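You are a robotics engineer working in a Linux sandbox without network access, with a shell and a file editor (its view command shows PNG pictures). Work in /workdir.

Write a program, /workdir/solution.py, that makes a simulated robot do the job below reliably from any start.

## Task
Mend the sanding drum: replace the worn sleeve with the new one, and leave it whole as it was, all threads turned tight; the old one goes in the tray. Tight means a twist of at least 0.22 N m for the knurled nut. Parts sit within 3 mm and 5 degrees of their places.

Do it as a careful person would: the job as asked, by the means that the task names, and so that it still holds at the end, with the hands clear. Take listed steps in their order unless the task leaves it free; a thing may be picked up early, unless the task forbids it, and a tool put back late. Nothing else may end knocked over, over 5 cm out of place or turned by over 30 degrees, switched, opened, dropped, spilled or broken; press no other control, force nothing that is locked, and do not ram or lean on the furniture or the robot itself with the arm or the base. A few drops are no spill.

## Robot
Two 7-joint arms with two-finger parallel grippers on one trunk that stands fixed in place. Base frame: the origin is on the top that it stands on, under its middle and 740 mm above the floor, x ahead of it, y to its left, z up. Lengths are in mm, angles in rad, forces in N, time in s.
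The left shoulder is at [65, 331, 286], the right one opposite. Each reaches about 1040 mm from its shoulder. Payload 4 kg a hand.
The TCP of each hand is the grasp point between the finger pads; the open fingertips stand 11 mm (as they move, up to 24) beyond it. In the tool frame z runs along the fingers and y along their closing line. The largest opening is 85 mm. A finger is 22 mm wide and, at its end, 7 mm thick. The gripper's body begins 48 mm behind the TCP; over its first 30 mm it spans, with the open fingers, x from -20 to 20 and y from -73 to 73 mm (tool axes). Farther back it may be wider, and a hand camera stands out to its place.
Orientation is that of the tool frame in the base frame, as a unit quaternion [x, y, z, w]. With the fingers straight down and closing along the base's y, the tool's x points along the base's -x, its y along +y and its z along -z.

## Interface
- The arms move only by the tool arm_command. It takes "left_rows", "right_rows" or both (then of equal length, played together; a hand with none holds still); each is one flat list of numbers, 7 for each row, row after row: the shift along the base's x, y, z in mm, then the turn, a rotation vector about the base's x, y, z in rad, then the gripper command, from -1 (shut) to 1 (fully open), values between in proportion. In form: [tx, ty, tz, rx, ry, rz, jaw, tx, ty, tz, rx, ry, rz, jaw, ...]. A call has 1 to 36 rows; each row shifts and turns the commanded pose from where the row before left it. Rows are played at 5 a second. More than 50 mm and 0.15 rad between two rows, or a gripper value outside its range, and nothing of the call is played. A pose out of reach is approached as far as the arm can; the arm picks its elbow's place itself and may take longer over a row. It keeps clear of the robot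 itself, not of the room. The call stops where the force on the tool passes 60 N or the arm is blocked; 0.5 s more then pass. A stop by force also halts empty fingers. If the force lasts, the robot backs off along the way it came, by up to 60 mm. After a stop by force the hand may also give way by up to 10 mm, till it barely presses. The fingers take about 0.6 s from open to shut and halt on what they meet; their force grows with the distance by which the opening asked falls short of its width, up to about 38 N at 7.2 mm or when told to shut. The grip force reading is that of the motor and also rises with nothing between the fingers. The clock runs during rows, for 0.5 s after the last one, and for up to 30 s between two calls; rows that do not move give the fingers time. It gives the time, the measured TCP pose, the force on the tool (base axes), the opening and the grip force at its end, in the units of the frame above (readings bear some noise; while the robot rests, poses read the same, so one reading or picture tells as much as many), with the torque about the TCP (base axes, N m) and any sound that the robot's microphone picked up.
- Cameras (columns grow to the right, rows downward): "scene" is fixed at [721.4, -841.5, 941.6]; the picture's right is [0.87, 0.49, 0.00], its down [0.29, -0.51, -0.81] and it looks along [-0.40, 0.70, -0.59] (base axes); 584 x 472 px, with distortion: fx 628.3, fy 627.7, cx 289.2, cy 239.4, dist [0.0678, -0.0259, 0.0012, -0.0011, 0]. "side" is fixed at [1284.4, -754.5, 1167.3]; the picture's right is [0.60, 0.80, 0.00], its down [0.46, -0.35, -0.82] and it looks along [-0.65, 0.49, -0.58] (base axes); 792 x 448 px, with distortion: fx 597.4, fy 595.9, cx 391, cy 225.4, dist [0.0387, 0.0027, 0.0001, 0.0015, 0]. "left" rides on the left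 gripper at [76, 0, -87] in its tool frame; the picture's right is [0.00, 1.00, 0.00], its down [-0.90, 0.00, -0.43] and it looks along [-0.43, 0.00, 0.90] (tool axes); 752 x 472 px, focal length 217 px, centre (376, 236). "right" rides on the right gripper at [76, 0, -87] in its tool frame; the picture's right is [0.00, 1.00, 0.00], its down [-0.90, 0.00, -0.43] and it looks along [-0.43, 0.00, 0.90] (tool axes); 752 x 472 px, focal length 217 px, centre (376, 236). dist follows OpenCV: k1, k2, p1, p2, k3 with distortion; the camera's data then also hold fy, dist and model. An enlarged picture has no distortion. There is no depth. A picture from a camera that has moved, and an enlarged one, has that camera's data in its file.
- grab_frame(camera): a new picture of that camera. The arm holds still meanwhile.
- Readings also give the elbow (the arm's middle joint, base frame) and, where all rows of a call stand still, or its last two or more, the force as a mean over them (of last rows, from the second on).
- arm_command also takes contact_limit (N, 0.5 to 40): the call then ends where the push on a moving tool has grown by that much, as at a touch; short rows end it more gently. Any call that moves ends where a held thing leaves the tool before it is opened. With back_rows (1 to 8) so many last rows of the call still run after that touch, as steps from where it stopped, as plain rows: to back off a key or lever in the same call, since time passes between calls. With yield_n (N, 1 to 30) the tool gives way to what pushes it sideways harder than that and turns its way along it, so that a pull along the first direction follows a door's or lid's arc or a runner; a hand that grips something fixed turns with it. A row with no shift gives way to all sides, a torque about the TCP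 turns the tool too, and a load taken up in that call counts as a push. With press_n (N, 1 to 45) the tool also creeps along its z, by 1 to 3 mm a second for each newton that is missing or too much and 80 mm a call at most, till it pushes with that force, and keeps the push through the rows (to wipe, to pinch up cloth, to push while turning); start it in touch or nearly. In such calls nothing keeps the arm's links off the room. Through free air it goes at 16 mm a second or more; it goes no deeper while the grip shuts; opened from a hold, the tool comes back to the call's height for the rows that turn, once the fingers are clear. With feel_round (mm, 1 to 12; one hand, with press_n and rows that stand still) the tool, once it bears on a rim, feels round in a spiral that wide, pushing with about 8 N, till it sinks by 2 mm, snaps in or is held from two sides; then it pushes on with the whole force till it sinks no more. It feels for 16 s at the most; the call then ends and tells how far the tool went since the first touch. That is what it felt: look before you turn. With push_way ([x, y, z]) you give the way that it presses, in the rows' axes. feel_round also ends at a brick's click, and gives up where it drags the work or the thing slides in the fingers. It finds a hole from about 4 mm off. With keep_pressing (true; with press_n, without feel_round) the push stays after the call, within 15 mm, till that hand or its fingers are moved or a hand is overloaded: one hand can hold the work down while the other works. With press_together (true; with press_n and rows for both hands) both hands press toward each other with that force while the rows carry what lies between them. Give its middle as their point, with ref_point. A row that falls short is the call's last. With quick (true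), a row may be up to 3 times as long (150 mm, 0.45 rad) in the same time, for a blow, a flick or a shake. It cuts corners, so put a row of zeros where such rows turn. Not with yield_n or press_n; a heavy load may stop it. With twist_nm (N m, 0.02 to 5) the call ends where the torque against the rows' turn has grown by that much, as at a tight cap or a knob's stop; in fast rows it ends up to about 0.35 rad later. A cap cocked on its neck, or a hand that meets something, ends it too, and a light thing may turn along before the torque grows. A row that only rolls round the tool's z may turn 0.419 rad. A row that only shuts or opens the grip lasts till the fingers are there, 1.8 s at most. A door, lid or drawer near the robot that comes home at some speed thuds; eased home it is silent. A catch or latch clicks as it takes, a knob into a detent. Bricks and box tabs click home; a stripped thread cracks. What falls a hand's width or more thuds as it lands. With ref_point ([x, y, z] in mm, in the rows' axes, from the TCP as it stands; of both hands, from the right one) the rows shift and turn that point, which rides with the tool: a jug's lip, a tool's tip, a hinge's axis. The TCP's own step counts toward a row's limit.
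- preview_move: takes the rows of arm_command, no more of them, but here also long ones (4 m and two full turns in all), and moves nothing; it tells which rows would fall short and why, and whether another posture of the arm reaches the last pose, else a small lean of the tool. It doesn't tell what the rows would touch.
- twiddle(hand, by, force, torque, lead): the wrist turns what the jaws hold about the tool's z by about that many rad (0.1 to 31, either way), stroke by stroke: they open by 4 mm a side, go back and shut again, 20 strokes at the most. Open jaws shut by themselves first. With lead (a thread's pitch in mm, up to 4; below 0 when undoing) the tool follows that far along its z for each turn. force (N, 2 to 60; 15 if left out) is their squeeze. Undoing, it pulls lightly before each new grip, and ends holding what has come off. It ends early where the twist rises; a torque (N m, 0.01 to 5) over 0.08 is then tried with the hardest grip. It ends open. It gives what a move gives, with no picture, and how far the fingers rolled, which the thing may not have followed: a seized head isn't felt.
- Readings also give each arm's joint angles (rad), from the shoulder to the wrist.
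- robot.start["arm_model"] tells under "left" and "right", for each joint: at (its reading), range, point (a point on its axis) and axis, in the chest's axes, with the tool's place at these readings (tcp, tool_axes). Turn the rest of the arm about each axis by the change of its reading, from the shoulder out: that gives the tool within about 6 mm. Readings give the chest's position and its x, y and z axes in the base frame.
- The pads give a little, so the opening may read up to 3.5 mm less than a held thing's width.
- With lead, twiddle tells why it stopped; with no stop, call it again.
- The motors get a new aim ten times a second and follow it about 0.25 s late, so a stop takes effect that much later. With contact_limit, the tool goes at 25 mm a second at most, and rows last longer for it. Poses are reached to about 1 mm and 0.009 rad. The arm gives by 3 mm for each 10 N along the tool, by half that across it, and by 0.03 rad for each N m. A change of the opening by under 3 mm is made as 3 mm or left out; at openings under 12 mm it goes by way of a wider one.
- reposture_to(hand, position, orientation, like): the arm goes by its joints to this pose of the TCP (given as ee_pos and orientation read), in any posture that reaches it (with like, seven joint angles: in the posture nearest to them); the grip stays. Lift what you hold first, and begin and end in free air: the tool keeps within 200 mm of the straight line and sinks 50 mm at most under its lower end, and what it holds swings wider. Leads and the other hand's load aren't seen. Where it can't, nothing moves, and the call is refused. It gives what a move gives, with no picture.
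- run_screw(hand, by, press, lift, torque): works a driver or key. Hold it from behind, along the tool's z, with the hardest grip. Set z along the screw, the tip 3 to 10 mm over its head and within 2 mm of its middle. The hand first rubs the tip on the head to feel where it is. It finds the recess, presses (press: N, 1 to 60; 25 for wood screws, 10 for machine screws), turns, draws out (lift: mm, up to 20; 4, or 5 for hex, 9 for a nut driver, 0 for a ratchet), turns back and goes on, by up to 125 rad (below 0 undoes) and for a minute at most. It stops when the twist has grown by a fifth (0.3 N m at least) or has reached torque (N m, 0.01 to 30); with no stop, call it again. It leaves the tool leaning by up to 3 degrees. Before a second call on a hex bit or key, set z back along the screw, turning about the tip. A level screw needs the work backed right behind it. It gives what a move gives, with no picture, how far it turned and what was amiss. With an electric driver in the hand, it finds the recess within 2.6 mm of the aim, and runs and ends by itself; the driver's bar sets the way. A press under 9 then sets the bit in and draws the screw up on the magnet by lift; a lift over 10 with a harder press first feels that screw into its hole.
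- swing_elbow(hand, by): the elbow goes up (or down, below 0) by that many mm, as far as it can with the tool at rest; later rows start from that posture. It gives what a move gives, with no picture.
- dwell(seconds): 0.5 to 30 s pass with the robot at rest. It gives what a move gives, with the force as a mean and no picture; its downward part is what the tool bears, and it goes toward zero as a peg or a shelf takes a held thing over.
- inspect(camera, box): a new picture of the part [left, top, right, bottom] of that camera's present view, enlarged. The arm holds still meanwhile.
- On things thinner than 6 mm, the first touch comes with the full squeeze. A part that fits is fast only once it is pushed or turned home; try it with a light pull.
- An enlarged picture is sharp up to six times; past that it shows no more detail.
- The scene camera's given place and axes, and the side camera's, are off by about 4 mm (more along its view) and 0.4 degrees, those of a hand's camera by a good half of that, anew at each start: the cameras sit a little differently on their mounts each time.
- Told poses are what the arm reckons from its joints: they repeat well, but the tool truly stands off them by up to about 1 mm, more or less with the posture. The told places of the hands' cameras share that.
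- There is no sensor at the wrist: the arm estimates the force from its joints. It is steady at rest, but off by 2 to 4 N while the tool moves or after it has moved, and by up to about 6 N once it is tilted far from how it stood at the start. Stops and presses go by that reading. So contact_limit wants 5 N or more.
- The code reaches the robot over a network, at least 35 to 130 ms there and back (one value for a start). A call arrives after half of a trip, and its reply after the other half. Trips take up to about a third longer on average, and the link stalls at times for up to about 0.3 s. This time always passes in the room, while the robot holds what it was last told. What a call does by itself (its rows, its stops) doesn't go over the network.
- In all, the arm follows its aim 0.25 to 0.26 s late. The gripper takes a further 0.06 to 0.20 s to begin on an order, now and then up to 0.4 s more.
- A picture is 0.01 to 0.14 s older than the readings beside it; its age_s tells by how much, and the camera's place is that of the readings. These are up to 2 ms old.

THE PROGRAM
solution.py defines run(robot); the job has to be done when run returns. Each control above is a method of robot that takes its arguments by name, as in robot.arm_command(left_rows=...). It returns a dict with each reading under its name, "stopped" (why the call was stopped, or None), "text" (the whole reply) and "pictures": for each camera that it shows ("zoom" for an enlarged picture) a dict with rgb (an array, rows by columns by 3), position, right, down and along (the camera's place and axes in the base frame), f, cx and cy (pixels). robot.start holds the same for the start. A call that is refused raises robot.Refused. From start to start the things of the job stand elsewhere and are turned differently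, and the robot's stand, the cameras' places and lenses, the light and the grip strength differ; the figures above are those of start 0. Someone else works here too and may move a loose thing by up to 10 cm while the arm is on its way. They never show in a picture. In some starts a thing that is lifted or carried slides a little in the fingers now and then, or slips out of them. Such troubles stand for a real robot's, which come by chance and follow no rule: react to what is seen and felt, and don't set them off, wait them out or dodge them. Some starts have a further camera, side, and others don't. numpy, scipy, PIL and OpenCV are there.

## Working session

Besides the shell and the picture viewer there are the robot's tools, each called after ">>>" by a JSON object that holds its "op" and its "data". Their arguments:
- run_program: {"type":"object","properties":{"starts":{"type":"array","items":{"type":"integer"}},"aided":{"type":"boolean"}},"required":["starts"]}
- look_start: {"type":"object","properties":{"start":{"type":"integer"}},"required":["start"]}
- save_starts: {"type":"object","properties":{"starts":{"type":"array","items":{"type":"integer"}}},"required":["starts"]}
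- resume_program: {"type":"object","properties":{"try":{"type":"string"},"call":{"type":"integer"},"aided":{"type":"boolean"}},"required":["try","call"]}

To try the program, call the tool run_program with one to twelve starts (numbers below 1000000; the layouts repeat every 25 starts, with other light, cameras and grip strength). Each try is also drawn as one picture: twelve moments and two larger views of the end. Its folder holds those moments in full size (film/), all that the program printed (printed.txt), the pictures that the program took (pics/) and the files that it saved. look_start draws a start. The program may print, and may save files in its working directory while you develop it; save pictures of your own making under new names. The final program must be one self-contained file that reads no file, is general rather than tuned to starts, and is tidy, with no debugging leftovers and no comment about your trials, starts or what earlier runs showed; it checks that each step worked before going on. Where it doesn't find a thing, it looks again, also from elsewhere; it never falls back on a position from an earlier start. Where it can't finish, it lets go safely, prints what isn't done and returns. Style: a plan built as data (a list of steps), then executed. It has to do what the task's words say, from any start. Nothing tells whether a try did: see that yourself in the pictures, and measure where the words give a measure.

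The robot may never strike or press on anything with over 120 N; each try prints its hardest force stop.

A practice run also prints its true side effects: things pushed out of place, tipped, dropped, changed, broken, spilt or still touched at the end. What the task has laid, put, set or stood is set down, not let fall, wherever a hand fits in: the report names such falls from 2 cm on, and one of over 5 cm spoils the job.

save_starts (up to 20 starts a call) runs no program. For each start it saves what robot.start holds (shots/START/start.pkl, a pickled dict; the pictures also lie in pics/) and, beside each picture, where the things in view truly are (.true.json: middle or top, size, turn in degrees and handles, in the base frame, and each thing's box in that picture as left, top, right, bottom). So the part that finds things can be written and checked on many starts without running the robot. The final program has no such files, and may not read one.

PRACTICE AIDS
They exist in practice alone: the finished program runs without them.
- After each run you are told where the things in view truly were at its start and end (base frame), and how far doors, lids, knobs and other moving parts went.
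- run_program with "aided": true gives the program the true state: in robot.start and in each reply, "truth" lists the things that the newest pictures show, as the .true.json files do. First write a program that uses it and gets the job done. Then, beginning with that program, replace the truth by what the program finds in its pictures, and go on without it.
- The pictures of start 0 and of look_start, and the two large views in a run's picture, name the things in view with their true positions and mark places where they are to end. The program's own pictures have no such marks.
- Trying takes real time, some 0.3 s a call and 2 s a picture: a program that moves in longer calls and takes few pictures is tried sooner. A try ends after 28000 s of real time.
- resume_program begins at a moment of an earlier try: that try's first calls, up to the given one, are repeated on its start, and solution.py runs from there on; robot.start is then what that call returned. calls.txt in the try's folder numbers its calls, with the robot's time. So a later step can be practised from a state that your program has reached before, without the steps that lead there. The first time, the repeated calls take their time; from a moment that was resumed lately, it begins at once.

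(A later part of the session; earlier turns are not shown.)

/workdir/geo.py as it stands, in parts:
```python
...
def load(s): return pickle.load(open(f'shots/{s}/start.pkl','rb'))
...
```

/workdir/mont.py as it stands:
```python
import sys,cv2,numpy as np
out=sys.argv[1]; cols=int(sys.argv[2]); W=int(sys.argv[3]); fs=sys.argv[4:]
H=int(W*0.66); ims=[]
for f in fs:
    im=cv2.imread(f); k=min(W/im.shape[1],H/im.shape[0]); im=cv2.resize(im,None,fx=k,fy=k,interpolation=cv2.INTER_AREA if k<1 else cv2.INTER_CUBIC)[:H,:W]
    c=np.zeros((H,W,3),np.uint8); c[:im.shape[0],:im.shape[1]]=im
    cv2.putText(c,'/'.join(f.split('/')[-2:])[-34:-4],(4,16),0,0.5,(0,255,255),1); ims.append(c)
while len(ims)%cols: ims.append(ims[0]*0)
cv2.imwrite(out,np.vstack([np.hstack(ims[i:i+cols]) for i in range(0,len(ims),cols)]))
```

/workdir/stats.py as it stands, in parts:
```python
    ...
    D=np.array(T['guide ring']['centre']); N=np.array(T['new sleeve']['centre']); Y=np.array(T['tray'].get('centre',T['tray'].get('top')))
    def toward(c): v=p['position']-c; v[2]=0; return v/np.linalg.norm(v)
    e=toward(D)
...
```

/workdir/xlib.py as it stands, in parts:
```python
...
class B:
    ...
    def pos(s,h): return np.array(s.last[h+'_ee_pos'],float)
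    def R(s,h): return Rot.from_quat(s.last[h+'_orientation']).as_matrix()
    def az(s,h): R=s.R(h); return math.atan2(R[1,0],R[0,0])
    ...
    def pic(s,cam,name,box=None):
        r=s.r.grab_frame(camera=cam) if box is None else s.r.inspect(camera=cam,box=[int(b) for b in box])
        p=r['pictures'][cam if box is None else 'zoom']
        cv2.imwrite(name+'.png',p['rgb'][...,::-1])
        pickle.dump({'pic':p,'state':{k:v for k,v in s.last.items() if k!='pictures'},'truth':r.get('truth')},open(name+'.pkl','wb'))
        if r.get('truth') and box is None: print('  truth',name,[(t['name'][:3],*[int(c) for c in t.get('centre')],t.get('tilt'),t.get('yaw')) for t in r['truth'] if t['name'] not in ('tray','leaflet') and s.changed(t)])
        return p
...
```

View /workdir/v/a.png

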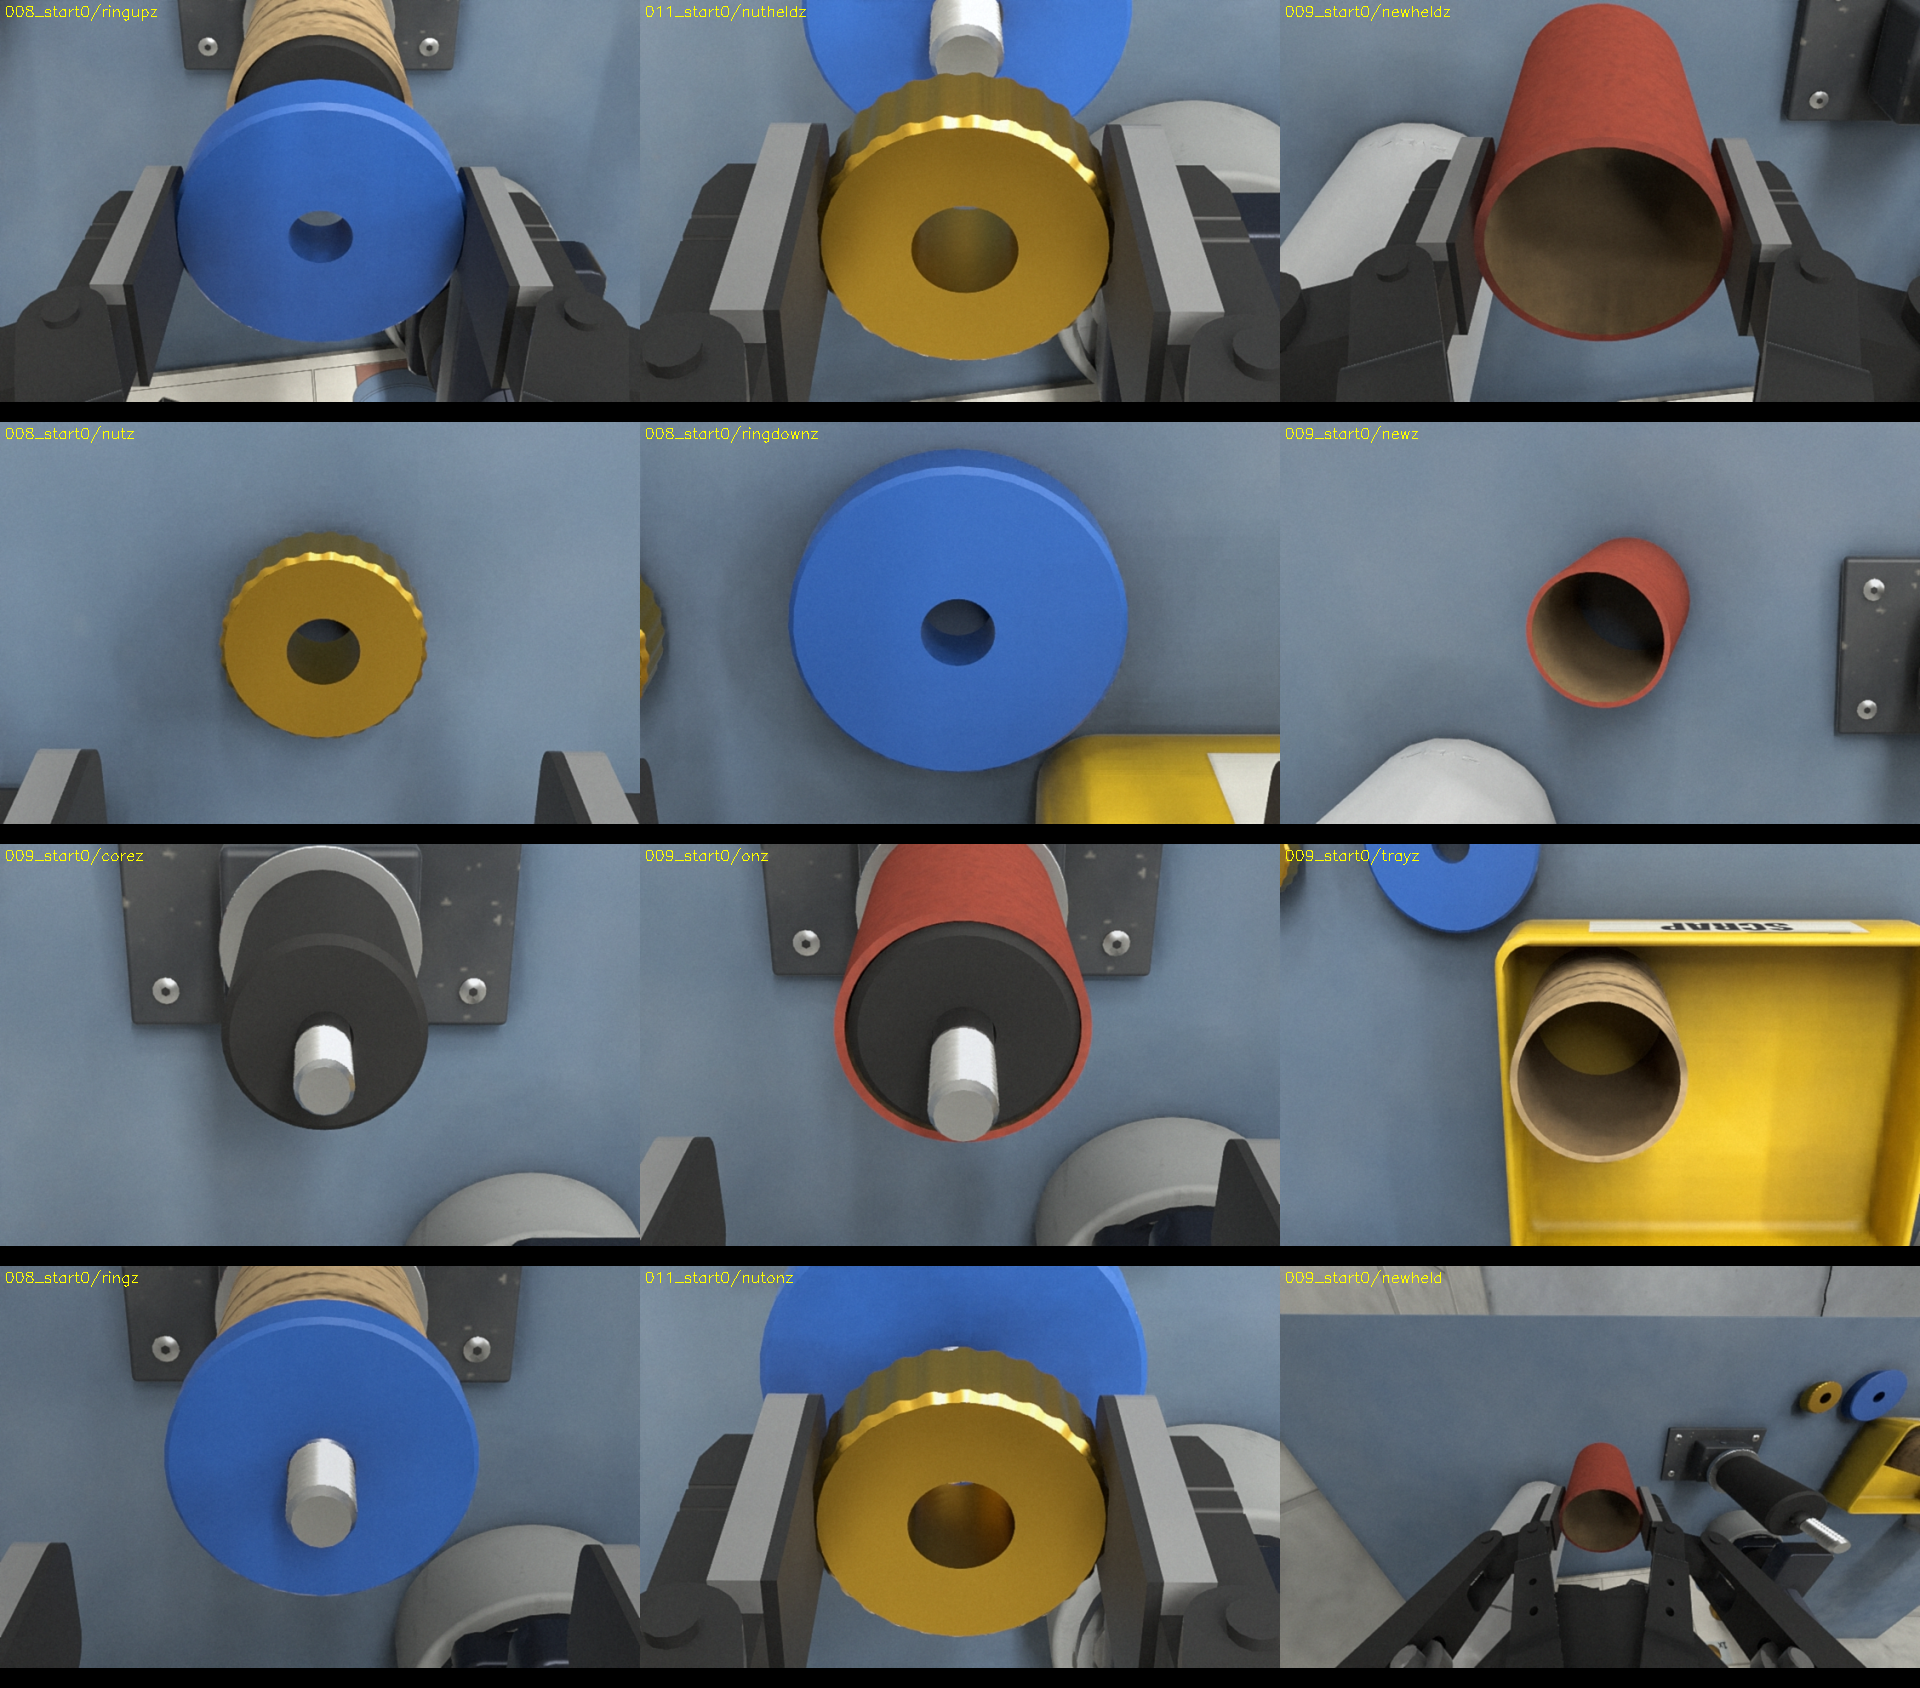

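```bash
mkdir -p /workdir/src && cd /workdir && cat > src/a_head.py <<'E'
"""Replace the worn sleeve of a sanding drum.

One hand does the work while the other arm stands upright out of its way.
Things are found by their colour in wide pictures and measured by fitting
their outline in enlarged ones.  Units are mm, rad and N, in the base frame.
"""
import math
from collections import namedtuple

import cv2
import numpy as np
from scipy.optimize import minimize
from scipy.spatial.transform import Rotation

UP = np.array([0.0, 0.0, 1.0])

# A round part.  profile: (radius, height above its middle) of its rims; seat: the height of
# its middle on the drum; grip: from its middle up to the TCP; squeeze: the opening asked for.
Part = namedtuple("Part", "name colour radius height profile seat grip opening squeeze")
NUT = Part("nut", "brass", 18, 17, ((17.7, -7.7), (17.7, 7.7), (17.0, 8.5)), 153.5, 17.5, 50, 0)
RING = Part("ring", "blue", 29, 12, ((29, -6), (29, 5), (28, 6)), 139, 16, 74, 0)
WORN = Part("worn sleeve", "tan", 26, 74, ((26, -37), (26, 37)), 95, 29, 74, 46)
NEW = WORN._replace(name="new sleeve", colour="red")

TRAY_SIZE = np.array([150.0, 130.0, 40.0])
TRAY_FLOOR = 4.0

# Bounds of hue (degrees) and saturation, once a camera's colour cast is taken out.
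COLOURS = {
    "blue": ((208, 240), (0.45, 1.1)),
    "brass": ((30, 62), (0.33, 1.1)),
    "yellow": ((38, 58), (0.50, 1.1)),
    "red": ((-10, 19), (0.38, 1.1)),
    "tan": ((21, 42), (0.22, 0.60)),
}

Pose = namedtuple("Pose", "centre axis")


def unit(vector):
    return np.asarray(vector, float) / np.linalg.norm(vector)


def heading(angle):
    return np.array([math.cos(angle), math.sin(angle), 0.0])


def wrap(angle):
    return (angle + math.pi) % math.tau - math.pi


def turn(rotation_vector):
    return Rotation.from_rotvec(rotation_vector).as_matrix()


def angle_between(a, b):
    return math.acos(np.clip(unit(a) @ unit(b), -1, 1))


def flat_distance(a, b):
    return math.hypot(a[0] - b[0], a[1] - b[1])


def upright(place, z):
    return Pose(np.array([place[0], place[1], z], float), UP)
E
cat > src/b_see.py <<'E'


# ---------------------------------------------------------------- seeing

def colour_cast(rgb):
    """The tint that a camera gives to grey things."""
    hsv = cv2.cvtColor(rgb, cv2.COLOR_RGB2HSV)
    grey = rgb[(hsv[..., 1] < 55) & (hsv[..., 2] > 30)].astype(float)
    if len(grey) < 500:
        return np.ones(3)
    return np.median(grey / grey.mean(1, keepdims=True), 0)


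def likeness(rgb, colour):
    """From 0 to 1: how well each pixel has the named colour."""
    (hue_low, hue_high), (sat_low, sat_high) = COLOURS[colour]
    hue, sat, value = cv2.split(cv2.cvtColor(rgb, cv2.COLOR_RGB2HSV))
    hue = (hue + 60) % 360 - 60
    if colour == "brass":
        sat = sat + 2.0 * np.clip(value - 0.8, 0, 0.12)  # glare bleaches the metal
    margins = [(hue - hue_low) / 8, (hue_high - hue) / 8, (sat - sat_low) / 0.16,
               (sat_high - sat) / 0.16, (value - 0.08) / 0.06]
    return np.clip(np.min(margins, 0) + 0.5, 0, 1).astype(np.float32)


class View:
    """A picture together with its camera."""

    def __init__(self, picture, cast, shift=0.0):
        self.position = np.array(picture["position"], float) + shift
        self.axes = np.array([picture[key] for key in ("right", "down", "along")], float)
        self.focal = np.array([picture["f"], picture.get("fy", picture["f"])], float)
        self.middle = np.array([picture["cx"], picture["cy"]], float)
        self.dist = picture.get("dist")
        self.rgb = cv2.GaussianBlur((picture["rgb"] / (255 * cast)).astype(np.float32), (0, 0), 0.7)
        self.size = np.array(self.rgb.shape[1::-1])
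        self._patches = {}

    def _distort(self, xy):
        if self.dist is None:
            return xy
        k1, k2, p1, p2, k3 = self.dist
        x, y = xy[..., 0], xy[..., 1]
        r2 = np.minimum(x * x + y * y, 1.0)
        gain = 1 + r2 * (k1 + r2 * (k2 + r2 * k3))
        return np.stack([x * gain + 2 * p1 * x * y + p2 * (r2 + 2 * x * x),
                         y * gain + 2 * p2 * x * y + p1 * (r2 + 2 * y * y)], -1)

    def depth(self, points):
        return (points - self.position) @ self.axes[2]

    def project(self, points):
        local = (points - self.position) @ self.axes.T
        return self.middle + self.focal * self._distort(local[..., :2] / np.maximum(local[..., 2:], 1))

    def shows(self, points):
        pixels = self.project(points)
        return (self.depth(points) > 20) & np.all((pixels > 1) & (pixels < self.size - 2), -1)

    def on_plane(self, pixel, z):
        """Where the ray through a pixel meets the level z, or None."""
        seen = (np.asarray(pixel) - self.middle) / self.focal
        ray = np.append(2 * seen - self._distort(seen), 1) @ self.axes
        if ray[2] > -0.1 or self.position[2] < z + 20:
            return None
        return self.position + ray * (z - self.position[2]) / ray[2]

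    def sample(self, pixels):
        return cv2.remap(self.rgb, pixels.astype(np.float32), None, cv2.INTER_LINEAR,
                         borderMode=cv2.BORDER_REPLICATE)

    def patches(self, colour):
        """The convex outlines of all patches of a colour."""
        if colour not in self._patches:
            mask = likeness(self.rgb, colour) > 0.5
            found = outlines(mask)
            if colour == "red":  # from above, a sleeve is mostly its brown inside
                found += outlines(mask | (likeness(self.rgb, "tan") > 0.3), mask)
            self._patches[colour] = found
        return self._patches[colour]


def outlines(mask, seed=None):
    """Convex outlines of the regions of a mask; with seed, of those that hold enough of it."""
    mask = cv2.morphologyEx(mask.astype(np.uint8), cv2.MORPH_CLOSE, np.ones((3, 3), np.uint8))
    count, labels, stats, _ = cv2.connectedComponentsWithStats(mask)
    found = []
    for label in sorted(range(1, count), key=lambda k: -stats[k, 4])[:40]:
        x, y, w, h, area = stats[label]
        region = labels[y:y + h, x:x + w] == label
        if area < 15 or min(w, h) < 4:
            continue
        if seed is None or seed[y:y + h, x:x + w][region].mean() > 0.12:
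            found.append(hull(np.argwhere(region)[:, ::-1] + (x, y)))
    return [shape for shape in found if cv2.contourArea(shape) > 10]


def hull(pixels):
    return cv2.convexHull(np.asarray(pixels, np.float32))[:, 0]


def centroid(shape):
    moments = cv2.moments(shape)
    return np.array([moments["m10"], moments["m01"]]) / max(moments["m00"], 1e-6)


def rims(part, pose, count=16):
    """Points on the rims of a round part."""
    across = unit(np.cross(pose.axis, [1, 0, 0] if abs(pose.axis[0]) < 0.7 else [0, 1, 0]))
    angles = np.linspace(0, math.tau, count, endpoint=False)
    circle = np.outer(np.cos(angles), across) + np.outer(np.sin(angles), np.cross(pose.axis, across))
    return np.vstack([pose.centre + r * circle + h * pose.axis for r, h in part.profile])


def tray_corners(pose):
    """The tray's eight corners; its pose's axis is its long side."""
    frame = np.array([pose.axis, np.cross(UP, pose.axis), UP])
    signs = np.array([(a, b, c) for c in (-1, 1) for a, b in ((-1, -1), (1, -1), (1, 1), (-1, 1))])
    return pose.centre + (signs * TRAY_SIZE / 2) @ frame


def overlap(view, colour, points):
    """From 0 to 1: how well the outline of these points matches a patch of the colour."""
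    if view.shows(points).mean() < 0.5 or view.depth(points).min() < 20:
        return 0.0
    shape = hull(view.project(points))
    area, best = cv2.contourArea(shape), 0.0
    for patch in view.patches(colour):
        patch_area = cv2.contourArea(patch)
        if 0.2 * area < patch_area < 5 * area:
            common = min(cv2.intersectConvexConvex(shape, patch)[0], area, patch_area)
            best = max(best, common / (area + patch_area - common))
    return best


def guesses(view, colour, points_of, z, axes):
    """For each patch of the colour, the pose at height z that would look most like it."""
    for patch in view.patches(colour):
        middle = view.on_plane(centroid(patch), z)
        if middle is None or flat_distance(middle, (0, 0)) > 1000:
            continue
        options = []
        for axis in axes:
            points = points_of(Pose(middle, axis))
            drawn = view.on_plane(centroid(hull(view.project(points))), z)
            if drawn is not None:
                pose = Pose(2 * middle - drawn, axis)
                options.append((overlap(view, colour, points_of(pose)), pose))
        if options:
            score, pose = max(options, key=lambda option: option[0])
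            if score > 0.4:
                yield pose


def spot(views, features, z, axes=(UP,), accept=None):
    """The pose at height z that the views agree on best, and how well (0 to 1).

    features are pairs of a colour and a function from a pose to the points of that colour.
    The score is that of the second best view, which a drawing of the thing can't satisfy.
    """
    def scores(pose):
        shapes = [(colour, points_of(pose)) for colour, points_of in features]
        return sorted((np.mean([overlap(view, *shape) for shape in shapes]) for view in views),
                      reverse=True)

    def moved(pose, x):
        return Pose(pose.centre + [x[0], x[1], 0], turn(UP * x[2] / 50) @ pose.axis)

    poses = [pose for view in views for pose in guesses(view, *features[0], z, axes)
             if accept is None or accept(pose)]
    if not poses:
        return None, 0.0
    best = max(poses, key=lambda pose: np.sum(np.square(scores(pose)[:3])) + scores(pose)[:2][-1])
    fit = minimize(lambda x: -np.sum(np.square(scores(moved(best, x)))), np.zeros(3),
                   method="Nelder-Mead",
                   options={"initial_simplex": np.vstack([np.zeros(3), 4 * np.eye(3)]), "maxfev": 60})
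    best = moved(best, fit.x)
    return best, scores(best)[:2][-1]


def silhouette(view, part, pose, count=96):
    """Points spread along a part's outline as the view has it, and the outward normals there."""
    points = rims(part, pose, 72)
    pixels = view.project(points)
    order = cv2.convexHull(pixels.astype(np.float32), returnPoints=False)[:, 0]
    order = np.append(order, order[0])
    way = np.append(0, np.cumsum(np.linalg.norm(np.diff(pixels[order], axis=0), axis=1)))
    stops = np.linspace(0, way[-1], count, endpoint=False)
    points = np.column_stack([np.interp(stops, way, points[order, k]) for k in range(3)])
    pixels = view.project(points)
    tangents = np.roll(pixels, -1, 0) - np.roll(pixels, 1, 0)
    normals = tangents[:, ::-1] * [1, -1] / np.linalg.norm(tangents, axis=1, keepdims=True)
    return points, normals * np.sign(np.sum(normals * (pixels - pixels.mean(0))))


def edge_gaps(view, colour, pixels, normals, reach):
    """How far along each normal the colour ends (pixels), and whether it does."""
    steps = np.arange(-int(reach) - 4, int(reach) + 5)
    strip = view.sample(pixels[:, None] + steps[:, None] * normals[:, None])
    like = likeness(strip, colour)
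    inside = (like[:, :-8] + like[:, 1:-7] + like[:, 2:-6]) / 3
    outside = (like[:, 6:-2] + like[:, 7:-1] + like[:, 8:]) / 3
    drop = np.clip(inside - outside, 0, 1)
    contrast = np.linalg.norm(strip[:, 5:-3] - strip[:, 3:-5], axis=2)
    strength = drop * np.sqrt(contrast)
    rows, best = np.arange(len(pixels)), np.clip(strength.argmax(1), 1, strength.shape[1] - 2)
    before, peak, after = (strength[rows, best + k] for k in (-1, 0, 1))
    between = np.clip((after - before) / np.maximum(2 * (2 * peak - before - after), 1e-6), -0.5, 0.5)
    return steps[4:-4][best] + between, drop[rows, best] > 0.25


def fit_outline(view, part, pose, slack, tilt_slack=0.0, reach=8.0):
    """Shift and tilt a part till its outline lies on the picture's edges.

    slack is how far the pose may be off along x, y and z.  Gives the pose, and the share
    of the outline that was found.
    """
    start, change = pose, np.zeros(6)
    stiffness = np.diag(1 / np.square(np.maximum([*slack, *[tilt_slack] * 3], 1e-5)))
    share = 0.0
    for span in (reach, reach, reach * 0.7, reach / 2, reach / 3, 1.5, 1.0, 0.8):
        if view.depth(rims(part, pose)).min() < 20:
            return start, 0.0
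        points, normals = silhouette(view, part, pose)
        pixels = view.project(points)
        scale = view.focal[0] / view.depth(points)
        gaps, found = edge_gaps(view, part.colour, pixels, normals, max(3, span * scale.mean()))
        gaps, found = gaps / scale, found & view.shows(points)
        share = np.mean(found & (np.abs(gaps) < 0.6))
        pulls = np.column_stack([np.sum((view.project(points + 0.01 * e) - pixels) * normals, 1)
                                 for e in np.eye(3)]) / (0.01 * scale[:, None])
        slopes = np.hstack([pulls, np.cross(points - pose.centre, pulls)])
        step = np.zeros(6)
        for _ in range(5):
            weights = found / (1 + np.square((gaps - slopes @ step) / (span / 3))) ** 2
            weighted = slopes.T * weights / max(0.5, span / 3) ** 2
            step = np.linalg.solve(weighted @ slopes + stiffness, weighted @ gaps - stiffness @ change)
        change += step
        pose = Pose(start.centre + change[:3], turn(change[3:]) @ start.axis)
    return pose, share
E
cat > t_coarse.py <<'E'
import glob,json,pickle,time
exec(open('src/a_head.py').read()+open('src/b_see.py').read())
np.set_printoptions(precision=1,suppress=True)
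def truth(s):
    T={}
    for f in glob.glob(f'shots/{s}/pics/*.true.json'):
        for t in json.load(open(f))['things']: T[t['name']]=t
    return T
YAWS=[heading(a) for a in np.arange(0,math.pi,math.pi/12)]
def test(views,T,tag):
    out=[]; t0=time.time()
    d,sc=spot(views,[('blue',lambda p:rims(RING,p)),('brass',lambda p:rims(NUT,Pose(p.centre+14.5*UP,UP)))],139)
    out.append(('drum',sc,d and flat_distance(d.centre,T['guide ring']['centre'])))
    d,sc=spot(views,[('red',lambda p:rims(NEW,p))],37)
    out.append(('new',sc,d and 'new sleeve' in T and flat_distance(d.centre,T['new sleeve']['centre'])))
    d,sc=spot(views,[('yellow',tray_corners)],20,YAWS)
    out.append(('tray',sc,d and flat_distance(d.centre,T['tray'].get('centre',T['tray'].get('top')))))
    print(tag,' '.join(f'{n} {s:.2f} {e or 0:5.1f} |' for n,s,e in out),f'{time.time()-t0:.1f}s')
for s in (1,3,5,7,13,14):
    P=[pickle.load(open(f'runs/017_start{s}/v{k}.pkl','rb'))['pic'] for k in range(3)]
    print([colour_cast(p['rgb']).round(2).tolist() for p in P])
    test([View(p,colour_cast(p['rgb'])) for p in P],truth(s),f'survey {s}')
for s in range(30):
    P=pickle.load(open(f'shots/{s}/start.pkl','rb'))['pictures'].values()
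    test([View(p,colour_cast(p['rgb'])) for p in P],truth(s),f'start {s}')
E
python t_coarse.py
```

```text
[[1.02, 1.0, 0.98], [1.03, 1.0, 0.97], [1.04, 1.0, 0.97]]
survey 1 drum 0.79   4.5 | new 0.89   5.4 | tray 0.94   5.9 | 0.1s
[[1.01, 1.0, 0.99], [1.01, 1.0, 0.99], [1.03, 1.0, 0.96]]
survey 3 drum 0.67   4.6 | new 0.88   9.1 | tray 0.92   4.2 | 0.2s
[[0.95, 1.0, 1.04], [0.96, 1.0, 1.04], [0.96, 1.0, 1.03]]
survey 5 drum 0.77   3.6 | new 0.82   8.0 | tray 0.91   1.8 | 0.2s
[[0.9, 1.02, 1.08], [0.91, 1.02, 1.08], [0.91, 1.02, 1.06]]
survey 7 drum 0.78   0.4 | new 0.84   1.5 | tray 0.94   3.6 | 0.2s
[[1.04, 1.0, 0.96], [1.04, 1.0, 0.96], [1.03, 1.0, 0.97]]
survey 13 drum 0.73   2.0 | new 0.86   3.9 | tray 0.95   4.4 | 0.2s
[[0.94, 1.01, 1.05], [0.95, 1.01, 1.04], [0.96, 1.01, 1.03]]
survey 14 drum 0.76   3.3 | new 0.87   4.2 | tray 0.90   3.5 | 0.2s
start 0 drum 0.61   3.9 | new 0.74   3.5 | tray 0.92   4.2 | 0.2s
start 1 drum 0.67   2.6 | new 0.81   2.8 | tray 0.92   5.4 | 0.2s
start 2 drum 0.48  11.5 | new 0.71   3.0 | tray 0.91   8.5 | 0.2s
start 3 drum 0.67   8.0 | new 0.77   3.4 | tray 0.92   8.4 | 0.2s
start 4 drum 0.53   1.9 | new 0.86   3.1 | tray 0.92   2.6 | 0.2s
start 5 drum 0.56  10.2 | new 0.00  16.6 | tray 0.93  10.2 | 0.2s
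start 6 drum 0.26  15.8 | new 0.71   1.5 | tray 0.80  12.4 | 0.2s
start 7 drum 0.59   3.2 | new 0.82   2.0 | tray 0.89   3.6 | 0.2s
start 8 drum 0.57   3.9 | new 0.00   1.8 | tray 0.85   2.8 | 0.2s
start 9 drum 0.67   1.8 | new 0.83   0.8 | tray 0.92   1.4 | 0.2s
start 10 drum 0.66   4.7 | new 0.88   1.4 | tray 0.84   4.3 | 0.2s
start 11 drum 0.47  10.2 | new 0.53  11.0 | tray 0.88   6.2 | 0.2s
start 12 drum 0.74   2.2 | new 0.52  12.4 | tray 0.90   2.0 | 0.2s
start 13 drum 0.62   4.6 | new 0.90   2.1 | tray 0.92   2.5 | 0.2s
start 14 drum 0.71   3.5 | new 0.86   2.9 | tray 0.84   4.3 | 0.2s
start 15 drum 0.61   7.1 | new 0.62   6.9 | tray 0.92   8.0 | 0.2s
start 16 drum 0.40  19.0 | new 0.79   0.7 | tray 0.79  16.5 | 0.2s
start 17 drum 0.48   9.7 | new 0.58   7.6 | tray 0.88   8.1 | 0.2s
start 18 drum 0.35   7.6 | new 0.61   5.2 | tray 0.76   7.6 | 0.2s
start 19 drum 0.15  17.1 | new 0.89   3.9 | tray 0.76   9.4 | 0.2s
start 20 drum 0.67   5.3 | new 0.81   3.4 | tray 0.52   4.7 | 0.2s
start 21 drum 0.42   4.0 | new 0.86   5.6 | tray 0.81   2.5 | 0.2s
start 22 drum 0.63   2.2 | new 0.83   0.8 | tray 0.87   2.1 | 0.2s
start 23 drum 0.41   8.7 | new 0.76   3.9 | tray 0.61   9.2 | 0.2s
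start 24 drum 0.53  10.2 | new 0.82   6.2 | tray 0.81  10.0 | 0.2s
start 25 drum 0.58   7.4 | new 0.75   5.2 | tray 0.90   7.2 | 0.2s
start 26 drum 0.49   9.7 | new 0.89   4.8 | tray 0.88  10.3 | 0.2s
start 27 drum 0.41   7.8 | new 0.90   0.4 | tray 0.86   4.0 | 0.2s
start 28 drum 0.64   6.9 | new 0.81   1.2 | tray 0.62   5.5 | 0.2s
start 29 drum 0.60   1.7 | new 0.75   1.2 | tray 0.93   1.4 | 0.2s
```

```bash
cd /workdir && cat > t_fine.py <<'E'
import glob,json,pickle,time
exec(open('src/a_head.py').read()+open('src/b_see.py').read())
np.set_printoptions(precision=2,suppress=True)
def draw(pic,view,items,name):
    im=pic['rgb'][...,::-1].copy()
    for part,pose in items:
        pts,n=silhouette(view,part,pose); px=view.project(pts)
        g,f=edge_gaps(view,part.colour,px,n,5)
        for p,nn,gg,ff in zip(px,n,g,f):
            cv2.circle(im,tuple(np.round(p*8).astype(int)),10,(0,255,0) if ff and abs(gg)<3 else (0,0,255),-1,cv2.LINE_AA,3)
    cv2.imwrite(name,im)
for s in (1,3,5,7,13,14):
    cast=colour_cast(pickle.load(open(f'runs/017_start{s}/v0.pkl','rb'))['pic']['rgb'])
    A=[];b=[]
    for k in range(3):
        d=pickle.load(open(f'runs/017_start{s}/d{k}.pkl','rb')); v=View(d['pic'],cast)
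        T={t['name']:t for t in pickle.load(open(f'runs/017_start{s}/w{k}.pkl','rb'))['truth']}; D=np.array(T['guide ring']['centre'])
        t0=time.time()
        r,sr=fit_outline(v,RING,upright(D+[3,-3,0],139),(10,10,4))
        n,sn=fit_outline(v,NUT,upright(D+[3,-3,0],153.5),(10,10,4))
        h='right' if D[1]>0 else 'left'; R=Rotation.from_quat(d['state'][h+'_orientation']).as_matrix()
        print(s,k,'ring',r.centre-D,round(sr,2),'nut',n.centre-D-[0,0,14.5],round(sn,2),f'{time.time()-t0:.2f}')
        draw(d['pic'],v,[(RING,r),(NUT,n)],f'v/f{s}_{k}.png')
        A.append(np.hstack([np.eye(3)[:,:2],R])); b.append(r.centre-[0,0,139])
    x,res,*_=np.linalg.lstsq(np.vstack(A),np.hstack(b),rcond=None); print('   axis err',x[:2]-D[:2],'cam',x[2:],'res',np.vstack(A)@x-np.hstack(b))
E
python t_fine.py; python mont.py v/a.png 3 640 v/f1_0.png v/f3_1.png v/f5_2.png v/f7_0.png v/f13_1.png v/f14_2.png
```

```text
1 0 ring [ 0.29  2.99 -0.76] 0.83 nut [1.13 2.95 0.15] 0.57 0.02
1 1 ring [ 1.89  2.03 -0.66] 0.83 nut [2.32 1.08 0.57] 0.57 0.01
1 2 ring [-1.43  2.27 -1.  ] 0.83 nut [-1.05  2.99 -0.04] 0.58 0.01
   axis err [0.15 1.07] cam [ 0.15 -1.96  0.81] res [ 0.    0.04 -0.04 -0.01 -0.02 -0.14  0.01 -0.02  0.18]
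3 0 ring [ 2.96  1.16 -2.12] 0.81 nut [ 2.7   0.9  -3.03] 0.6 0.01
3 1 ring [ 2.29 -0.74 -1.75] 0.84 nut [ 2.44 -0.9  -1.9 ] 0.58 0.01
3 2 ring [ 1.43  2.88 -2.26] 0.83 nut [ 1.94  3.58 -1.31] 0.58 0.01
   axis err [0.71 0.76] cam [ 2.18 -0.49  2.05] res [-0.07  0.08  0.07  0.01 -0.06 -0.29  0.06 -0.02  0.21]
5 0 ring [ 1.5  -2.62 -2.94] 0.83 nut [ 2.58 -2.46 -1.67] 0.57 0.01
5 1 ring [-1.38 -1.96 -3.11] 0.84 nut [-0.75 -2.97 -1.64] 0.57 0.01
5 2 ring [ 3.3  -0.57 -2.87] 0.84 nut [ 3.62  0.3  -1.84] 0.57 0.01
   axis err [0.53 0.22] cam [0.87 2.8  2.97] res [-0.11  0.05 -0.04  0.04 -0.05  0.13  0.07  0.01 -0.09]
7 0 ring [-0.26 -1.18  0.97] 0.84 nut [ 0.29 -1.1   1.41] 0.59 0.01
7 1 ring [-1.3  -0.06  0.72] 0.82 nut [-0.92 -0.73  1.57] 0.58 0.01
7 2 ring [ 1.34 -0.85  1.04] 0.83 nut [ 1.52 -0.46  1.3 ] 0.57 0.01
   axis err [0.27 0.4 ] cam [-0.49  1.57 -0.91] res [ 0.04  0.   -0.06 -0.02  0.01  0.19 -0.02 -0.01 -0.13]
13 0 ring [ 2.78 -0.54  3.8 ] 0.83 nut [ 3.13 -0.55  4.07] 0.57 0.01
13 1 ring [ 1.81 -1.84  3.94] 0.77 nut [-1.12  3.65  3.21] 0.27 0.01
13 2 ring [2.1  0.69 3.91] 0.83 nut [2.36 1.01 4.27] 0.58 0.01
   axis err [ 1.18 -0.46] cam [ 1.51  0.14 -3.88] res [-0.07 -0.07  0.08  0.05  0.01 -0.06  0.02  0.05 -0.03]
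14 0 ring [-3.06  1.35 -0.91] 0.79 nut [-3.03  1.21 -1.35] 0.57 0.01
14 1 ring [-0.81  2.8  -0.77] 0.83 nut [-0.51  2.48 -0.54] 0.58 0.01
14 2 ring [-3.05 -1.42 -1.2 ] 0.8 nut [-2.67 -0.87 -0.62] 0.57 0.01
   axis err [-0.57 -0.02] cam [-2.5  -1.35  0.96] res [-0.02 -0.03 -0.04  0.02  0.01 -0.19 -0.    0.02  0.23]
```

View /workdir/v/a.png

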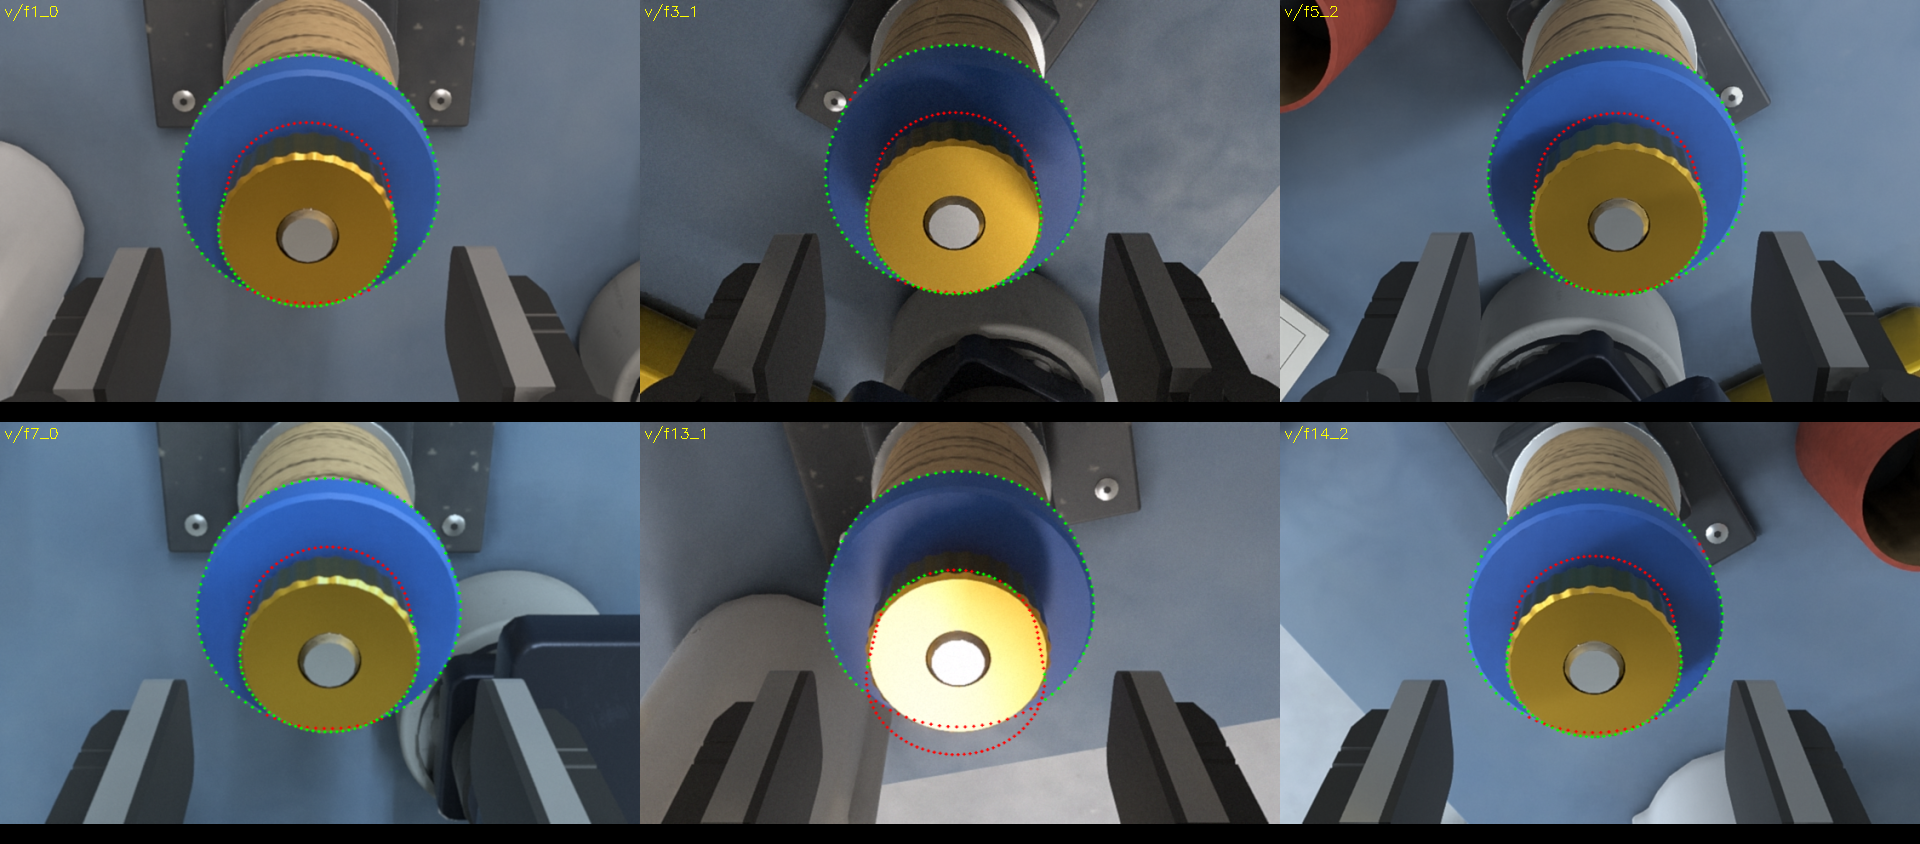

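```bash
cd /workdir && python - <<'E'
import re
s=open('src/a_head.py').read()
s=s.replace("((17.7, -7.7), (17.7, 7.7), (17.0, 8.5))","((17.6, 7.6), (17.0, 8.5))")
open('src/a_head.py','w').write(s)
s=open('src/b_see.py').read()
s=s.replace('''    if colour == "brass":
        sat = sat + 2.0 * np.clip(value - 0.8, 0, 0.12)  # glare bleaches the metal
''','''    if colour == "brass":  # glare bleaches the metal
        glare = rgb[..., :2].min(-1) > 0.88
        hue, sat = np.where(glare, 45, hue), np.where(glare, 0.6, sat)
''')
s=s.replace('''    like = likeness(strip, colour)
''','''    like = likeness(strip, colour)
    if colour == "brass":  # only the bright top counts; the side mirrors what is around
        like *= strip[..., 0]
        like /= max(np.median(like.max(1)), 0.1)
''')
open('src/b_see.py','w').write(s)
E
cat >> t_fine.py <<'E'
cast=colour_cast(pickle.load(open('shots/0/start.pkl','rb'))['pictures']['right']['rgb'])
print(cast)
for f,part,name,held in [('008_start0/ringupz',RING,'guide ring',1),('011_start0/nutheldz',NUT,'knurled nut',1),('011_start0/nutonz',NUT,'knurled nut',1),('009_start0/newheldz',NEW,'new sleeve',1),('008_start0/slupz',WORN,'worn sleeve',1),
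   ('008_start0/nutz',NUT,'knurled nut',0),('008_start0/ringdownz',RING,'guide ring',0),('009_start0/newz',NEW,'new sleeve',0),('009_start0/onz',NEW,'new sleeve',0),('009_start0/trayz',WORN,'worn sleeve',0),('008_start0/ringz',RING,'guide ring',0),('008_start0/sleevez',WORN,'worn sleeve',0)]:
    d=pickle.load(open(f'runs/{f}.pkl','rb')); v=View(d['pic'],cast)
    T={t['name']:t for t in d['truth'] or pickle.load(open(f'runs/{f[:-1]}.pkl','rb'))['truth']}
    if name not in T: print('no truth',f); continue
    C=np.array(T[name]['centre'],float)
    for off in ([0,0,0],[4,-3,2],[-5,3,-3]):
        p,sh=fit_outline(v,part,Pose(C+off,UP),(10,10,10),0.15 if held else 0)
        print(f,p.centre-C,p.axis[:2]*57.3,round(sh,2),T[name]['tilt'])
    draw(d['pic'],v,[(part,p)],'v/g_'+f.split('/')[1]+'.png')
E
python t_fine.py; python mont.py v/a.png 4 480 v/f3_1.png v/f5_2.png v/f13_1.png v/f14_2.png v/g_*.png
```

```text
1 0 ring [ 0.29  2.99 -0.76] 0.83 nut [1.45 2.85 0.75] 1.0 0.02
1 1 ring [ 1.89  2.03 -0.66] 0.83 nut [2.44 0.76 1.22] 1.0 0.02
1 2 ring [-1.43  2.27 -1.  ] 0.83 nut [-0.66  3.45  0.98] 1.0 0.02
   axis err [0.15 1.07] cam [ 0.15 -1.96  0.81] res [ 0.    0.04 -0.04 -0.01 -0.02 -0.14  0.01 -0.02  0.18]
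3 0 ring [ 2.96  1.16 -2.12] 0.81 nut [ 1.    1.02 -5.09] 0.99 0.02
3 1 ring [ 2.29 -0.74 -1.75] 0.84 nut [ 2.92 -1.81 -0.36] 1.0 0.02
3 2 ring [ 1.43  2.88 -2.26] 0.83 nut [ 2.21  3.95 -0.46] 1.0 0.02
   axis err [0.71 0.76] cam [ 2.18 -0.49  2.05] res [-0.07  0.08  0.07  0.01 -0.06 -0.29  0.06 -0.02  0.21]
5 0 ring [ 1.5  -2.62 -2.94] 0.83 nut [ 2.65 -2.5  -1.38] 1.0 0.02
5 1 ring [-1.38 -1.96 -3.11] 0.84 nut [-0.77 -2.92 -1.46] 1.0 0.02
5 2 ring [ 3.3  -0.57 -2.87] 0.84 nut [ 3.93  0.64 -1.01] 1.0 0.02
   axis err [0.53 0.22] cam [0.87 2.8  2.97] res [-0.11  0.05 -0.04  0.04 -0.05  0.13  0.07  0.01 -0.09]
7 0 ring [-0.26 -1.18  0.97] 0.84 nut [ 0.9  -1.15  2.39] 1.0 0.02
7 1 ring [-1.3  -0.06  0.72] 0.82 nut [-0.65 -1.2   2.45] 1.0 0.02
7 2 ring [ 1.34 -0.85  1.04] 0.83 nut [2.04 0.38 2.77] 1.0 0.02
   axis err [0.27 0.4 ] cam [-0.49  1.57 -0.91] res [ 0.04  0.   -0.06 -0.02  0.01  0.19 -0.02 -0.01 -0.13]
13 0 ring [ 2.78 -0.54  3.8 ] 0.83 nut [ 3.97 -0.52  5.32] 1.0 0.02
13 1 ring [ 1.81 -1.84  3.94] 0.77 nut [ 0.67 -0.11  1.1 ] 1.0 0.02
13 2 ring [2.1  0.69 3.91] 0.83 nut [2.74 1.72 5.45] 1.0 0.03
   axis err [ 1.18 -0.46] cam [ 1.51  0.14 -3.88] res [-0.07 -0.07  0.08  0.05  0.01 -0.06  0.02  0.05 -0.03]
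14 0 ring [-3.06  1.35 -0.91] 0.79 nut [-1.95  1.25  0.23] 1.0 0.03
14 1 ring [-0.81  2.8  -0.77] 0.83 nut [-0.2   1.85  0.45] 1.0 0.02
14 2 ring [-3.05 -1.42 -1.2 ] 0.8 nut [-2.29 -0.29  0.47] 1.0 0.02
   axis err [-0.57 -0.02] cam [-2.5  -1.35  0.96] res [-0.02 -0.03 -0.04  0.02  0.01 -0.19 -0.    0.02  0.23]
[0.99 1.01 1.01]
008_start0/ringupz [-3.07 -0.02 -3.62] [-0.09  0.67] 0.97 0
008_start0/ringupz [-3.04 -0.01 -3.56] [-0.17  0.61] 0.97 0
008_start0/ringupz [-3.07 -0.02 -3.63] [-0.07  0.68] 0.97 0
011_start0/nutheldz [-3.55 -0.24 -5.05] [2.44 1.45] 0.96 1
011_start0/nutheldz [-3.45 -0.23 -4.93] [2.31 1.44] 0.96 1
011_start0/nutheldz [-3.67 -0.24 -5.18] [2.59 1.48] 0.96 1
011_start0/nutonz [-3.08  0.2  -4.73] [ 2.58 -0.04] 0.95 0
011_start0/nutonz [-2.96  0.2  -4.6 ] [ 2.44 -0.03] 0.95 0
011_start0/nutonz [-3.2   0.2  -4.87] [ 2.73 -0.05] 0.95 0
009_start0/newheldz [-5.17 -0.45 -5.94] [-1.52  0.6 ] 0.89 0
009_start0/newheldz [-5.15 -0.46 -5.93] [-1.54  0.61] 0.89 0
009_start0/newheldz [-5.18 -0.45 -5.96] [-1.52  0.59] 0.89 0
008_start0/slupz [-0.23  0.11 -2.28] [3.02 0.28] 0.73 0
008_start0/slupz [-0.22  0.1  -2.27] [3.03 0.28] 0.73 0
008_start0/slupz [-1.28 -0.02 -3.29] [ 1.6  -0.64] 0.74 0
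008_start0/nutz [-0.8   0.06 -2.65] [0. 0.] 1.0 0
008_start0/nutz [-0.78  0.06 -2.62] [0. 0.] 1.0 0
008_start0/nutz [-0.83  0.06 -2.7 ] [0. 0.] 1.0 0
008_start0/ringdownz [-2.4   0.36 -4.21] [-0.  0.] 1.0 0
008_start0/ringdownz [-2.39  0.36 -4.2 ] [-0.  0.] 1.0 0
008_start0/ringdownz [-2.4   0.36 -4.22] [-0.  0.] 1.0 0
009_start0/newz [-3.18  0.86 -7.85] [-0.  0.] 1.0 0
009_start0/newz [-3.18  0.86 -7.83] [-0.  0.] 1.0 0
009_start0/newz [-3.18  0.86 -7.86] [-0.  0.] 1.0 0
009_start0/onz [-3.58 -0.09 -6.1 ] [-0.  0.] 0.83 0
009_start0/onz [-3.57 -0.09 -6.09] [-0.  0.] 0.83 0
009_start0/onz [-3.59 -0.09 -6.11] [-0.  0.] 0.83 0
009_start0/trayz [-3.4  -0.24 -6.77] [-0.  0.] 0.81 0
009_start0/trayz [-3.4  -0.24 -6.75] [-0.  0.] 0.81 0
009_start0/trayz [-3.42 -0.24 -6.8 ] [-0.  0.] 0.81 0
008_start0/ringz [-2.25  0.05 -3.75] [-0.  0.] 1.0 0
008_start0/ringz [-2.24  0.05 -3.74] [-0.  0.] 1.0 0
008_start0/ringz [-2.25  0.05 -3.76] [-0.  0.] 1.0 0
008_start0/sleevez [-3.39 -0.28 -6.09] [-0.  0.] 0.88 0
008_start0/sleevez [-3.38 -0.28 -6.07] [-0.  0.] 0.88 0
008_start0/sleevez [-3.4  -0.28 -6.1 ] [-0.  0.] 0.88 0
```

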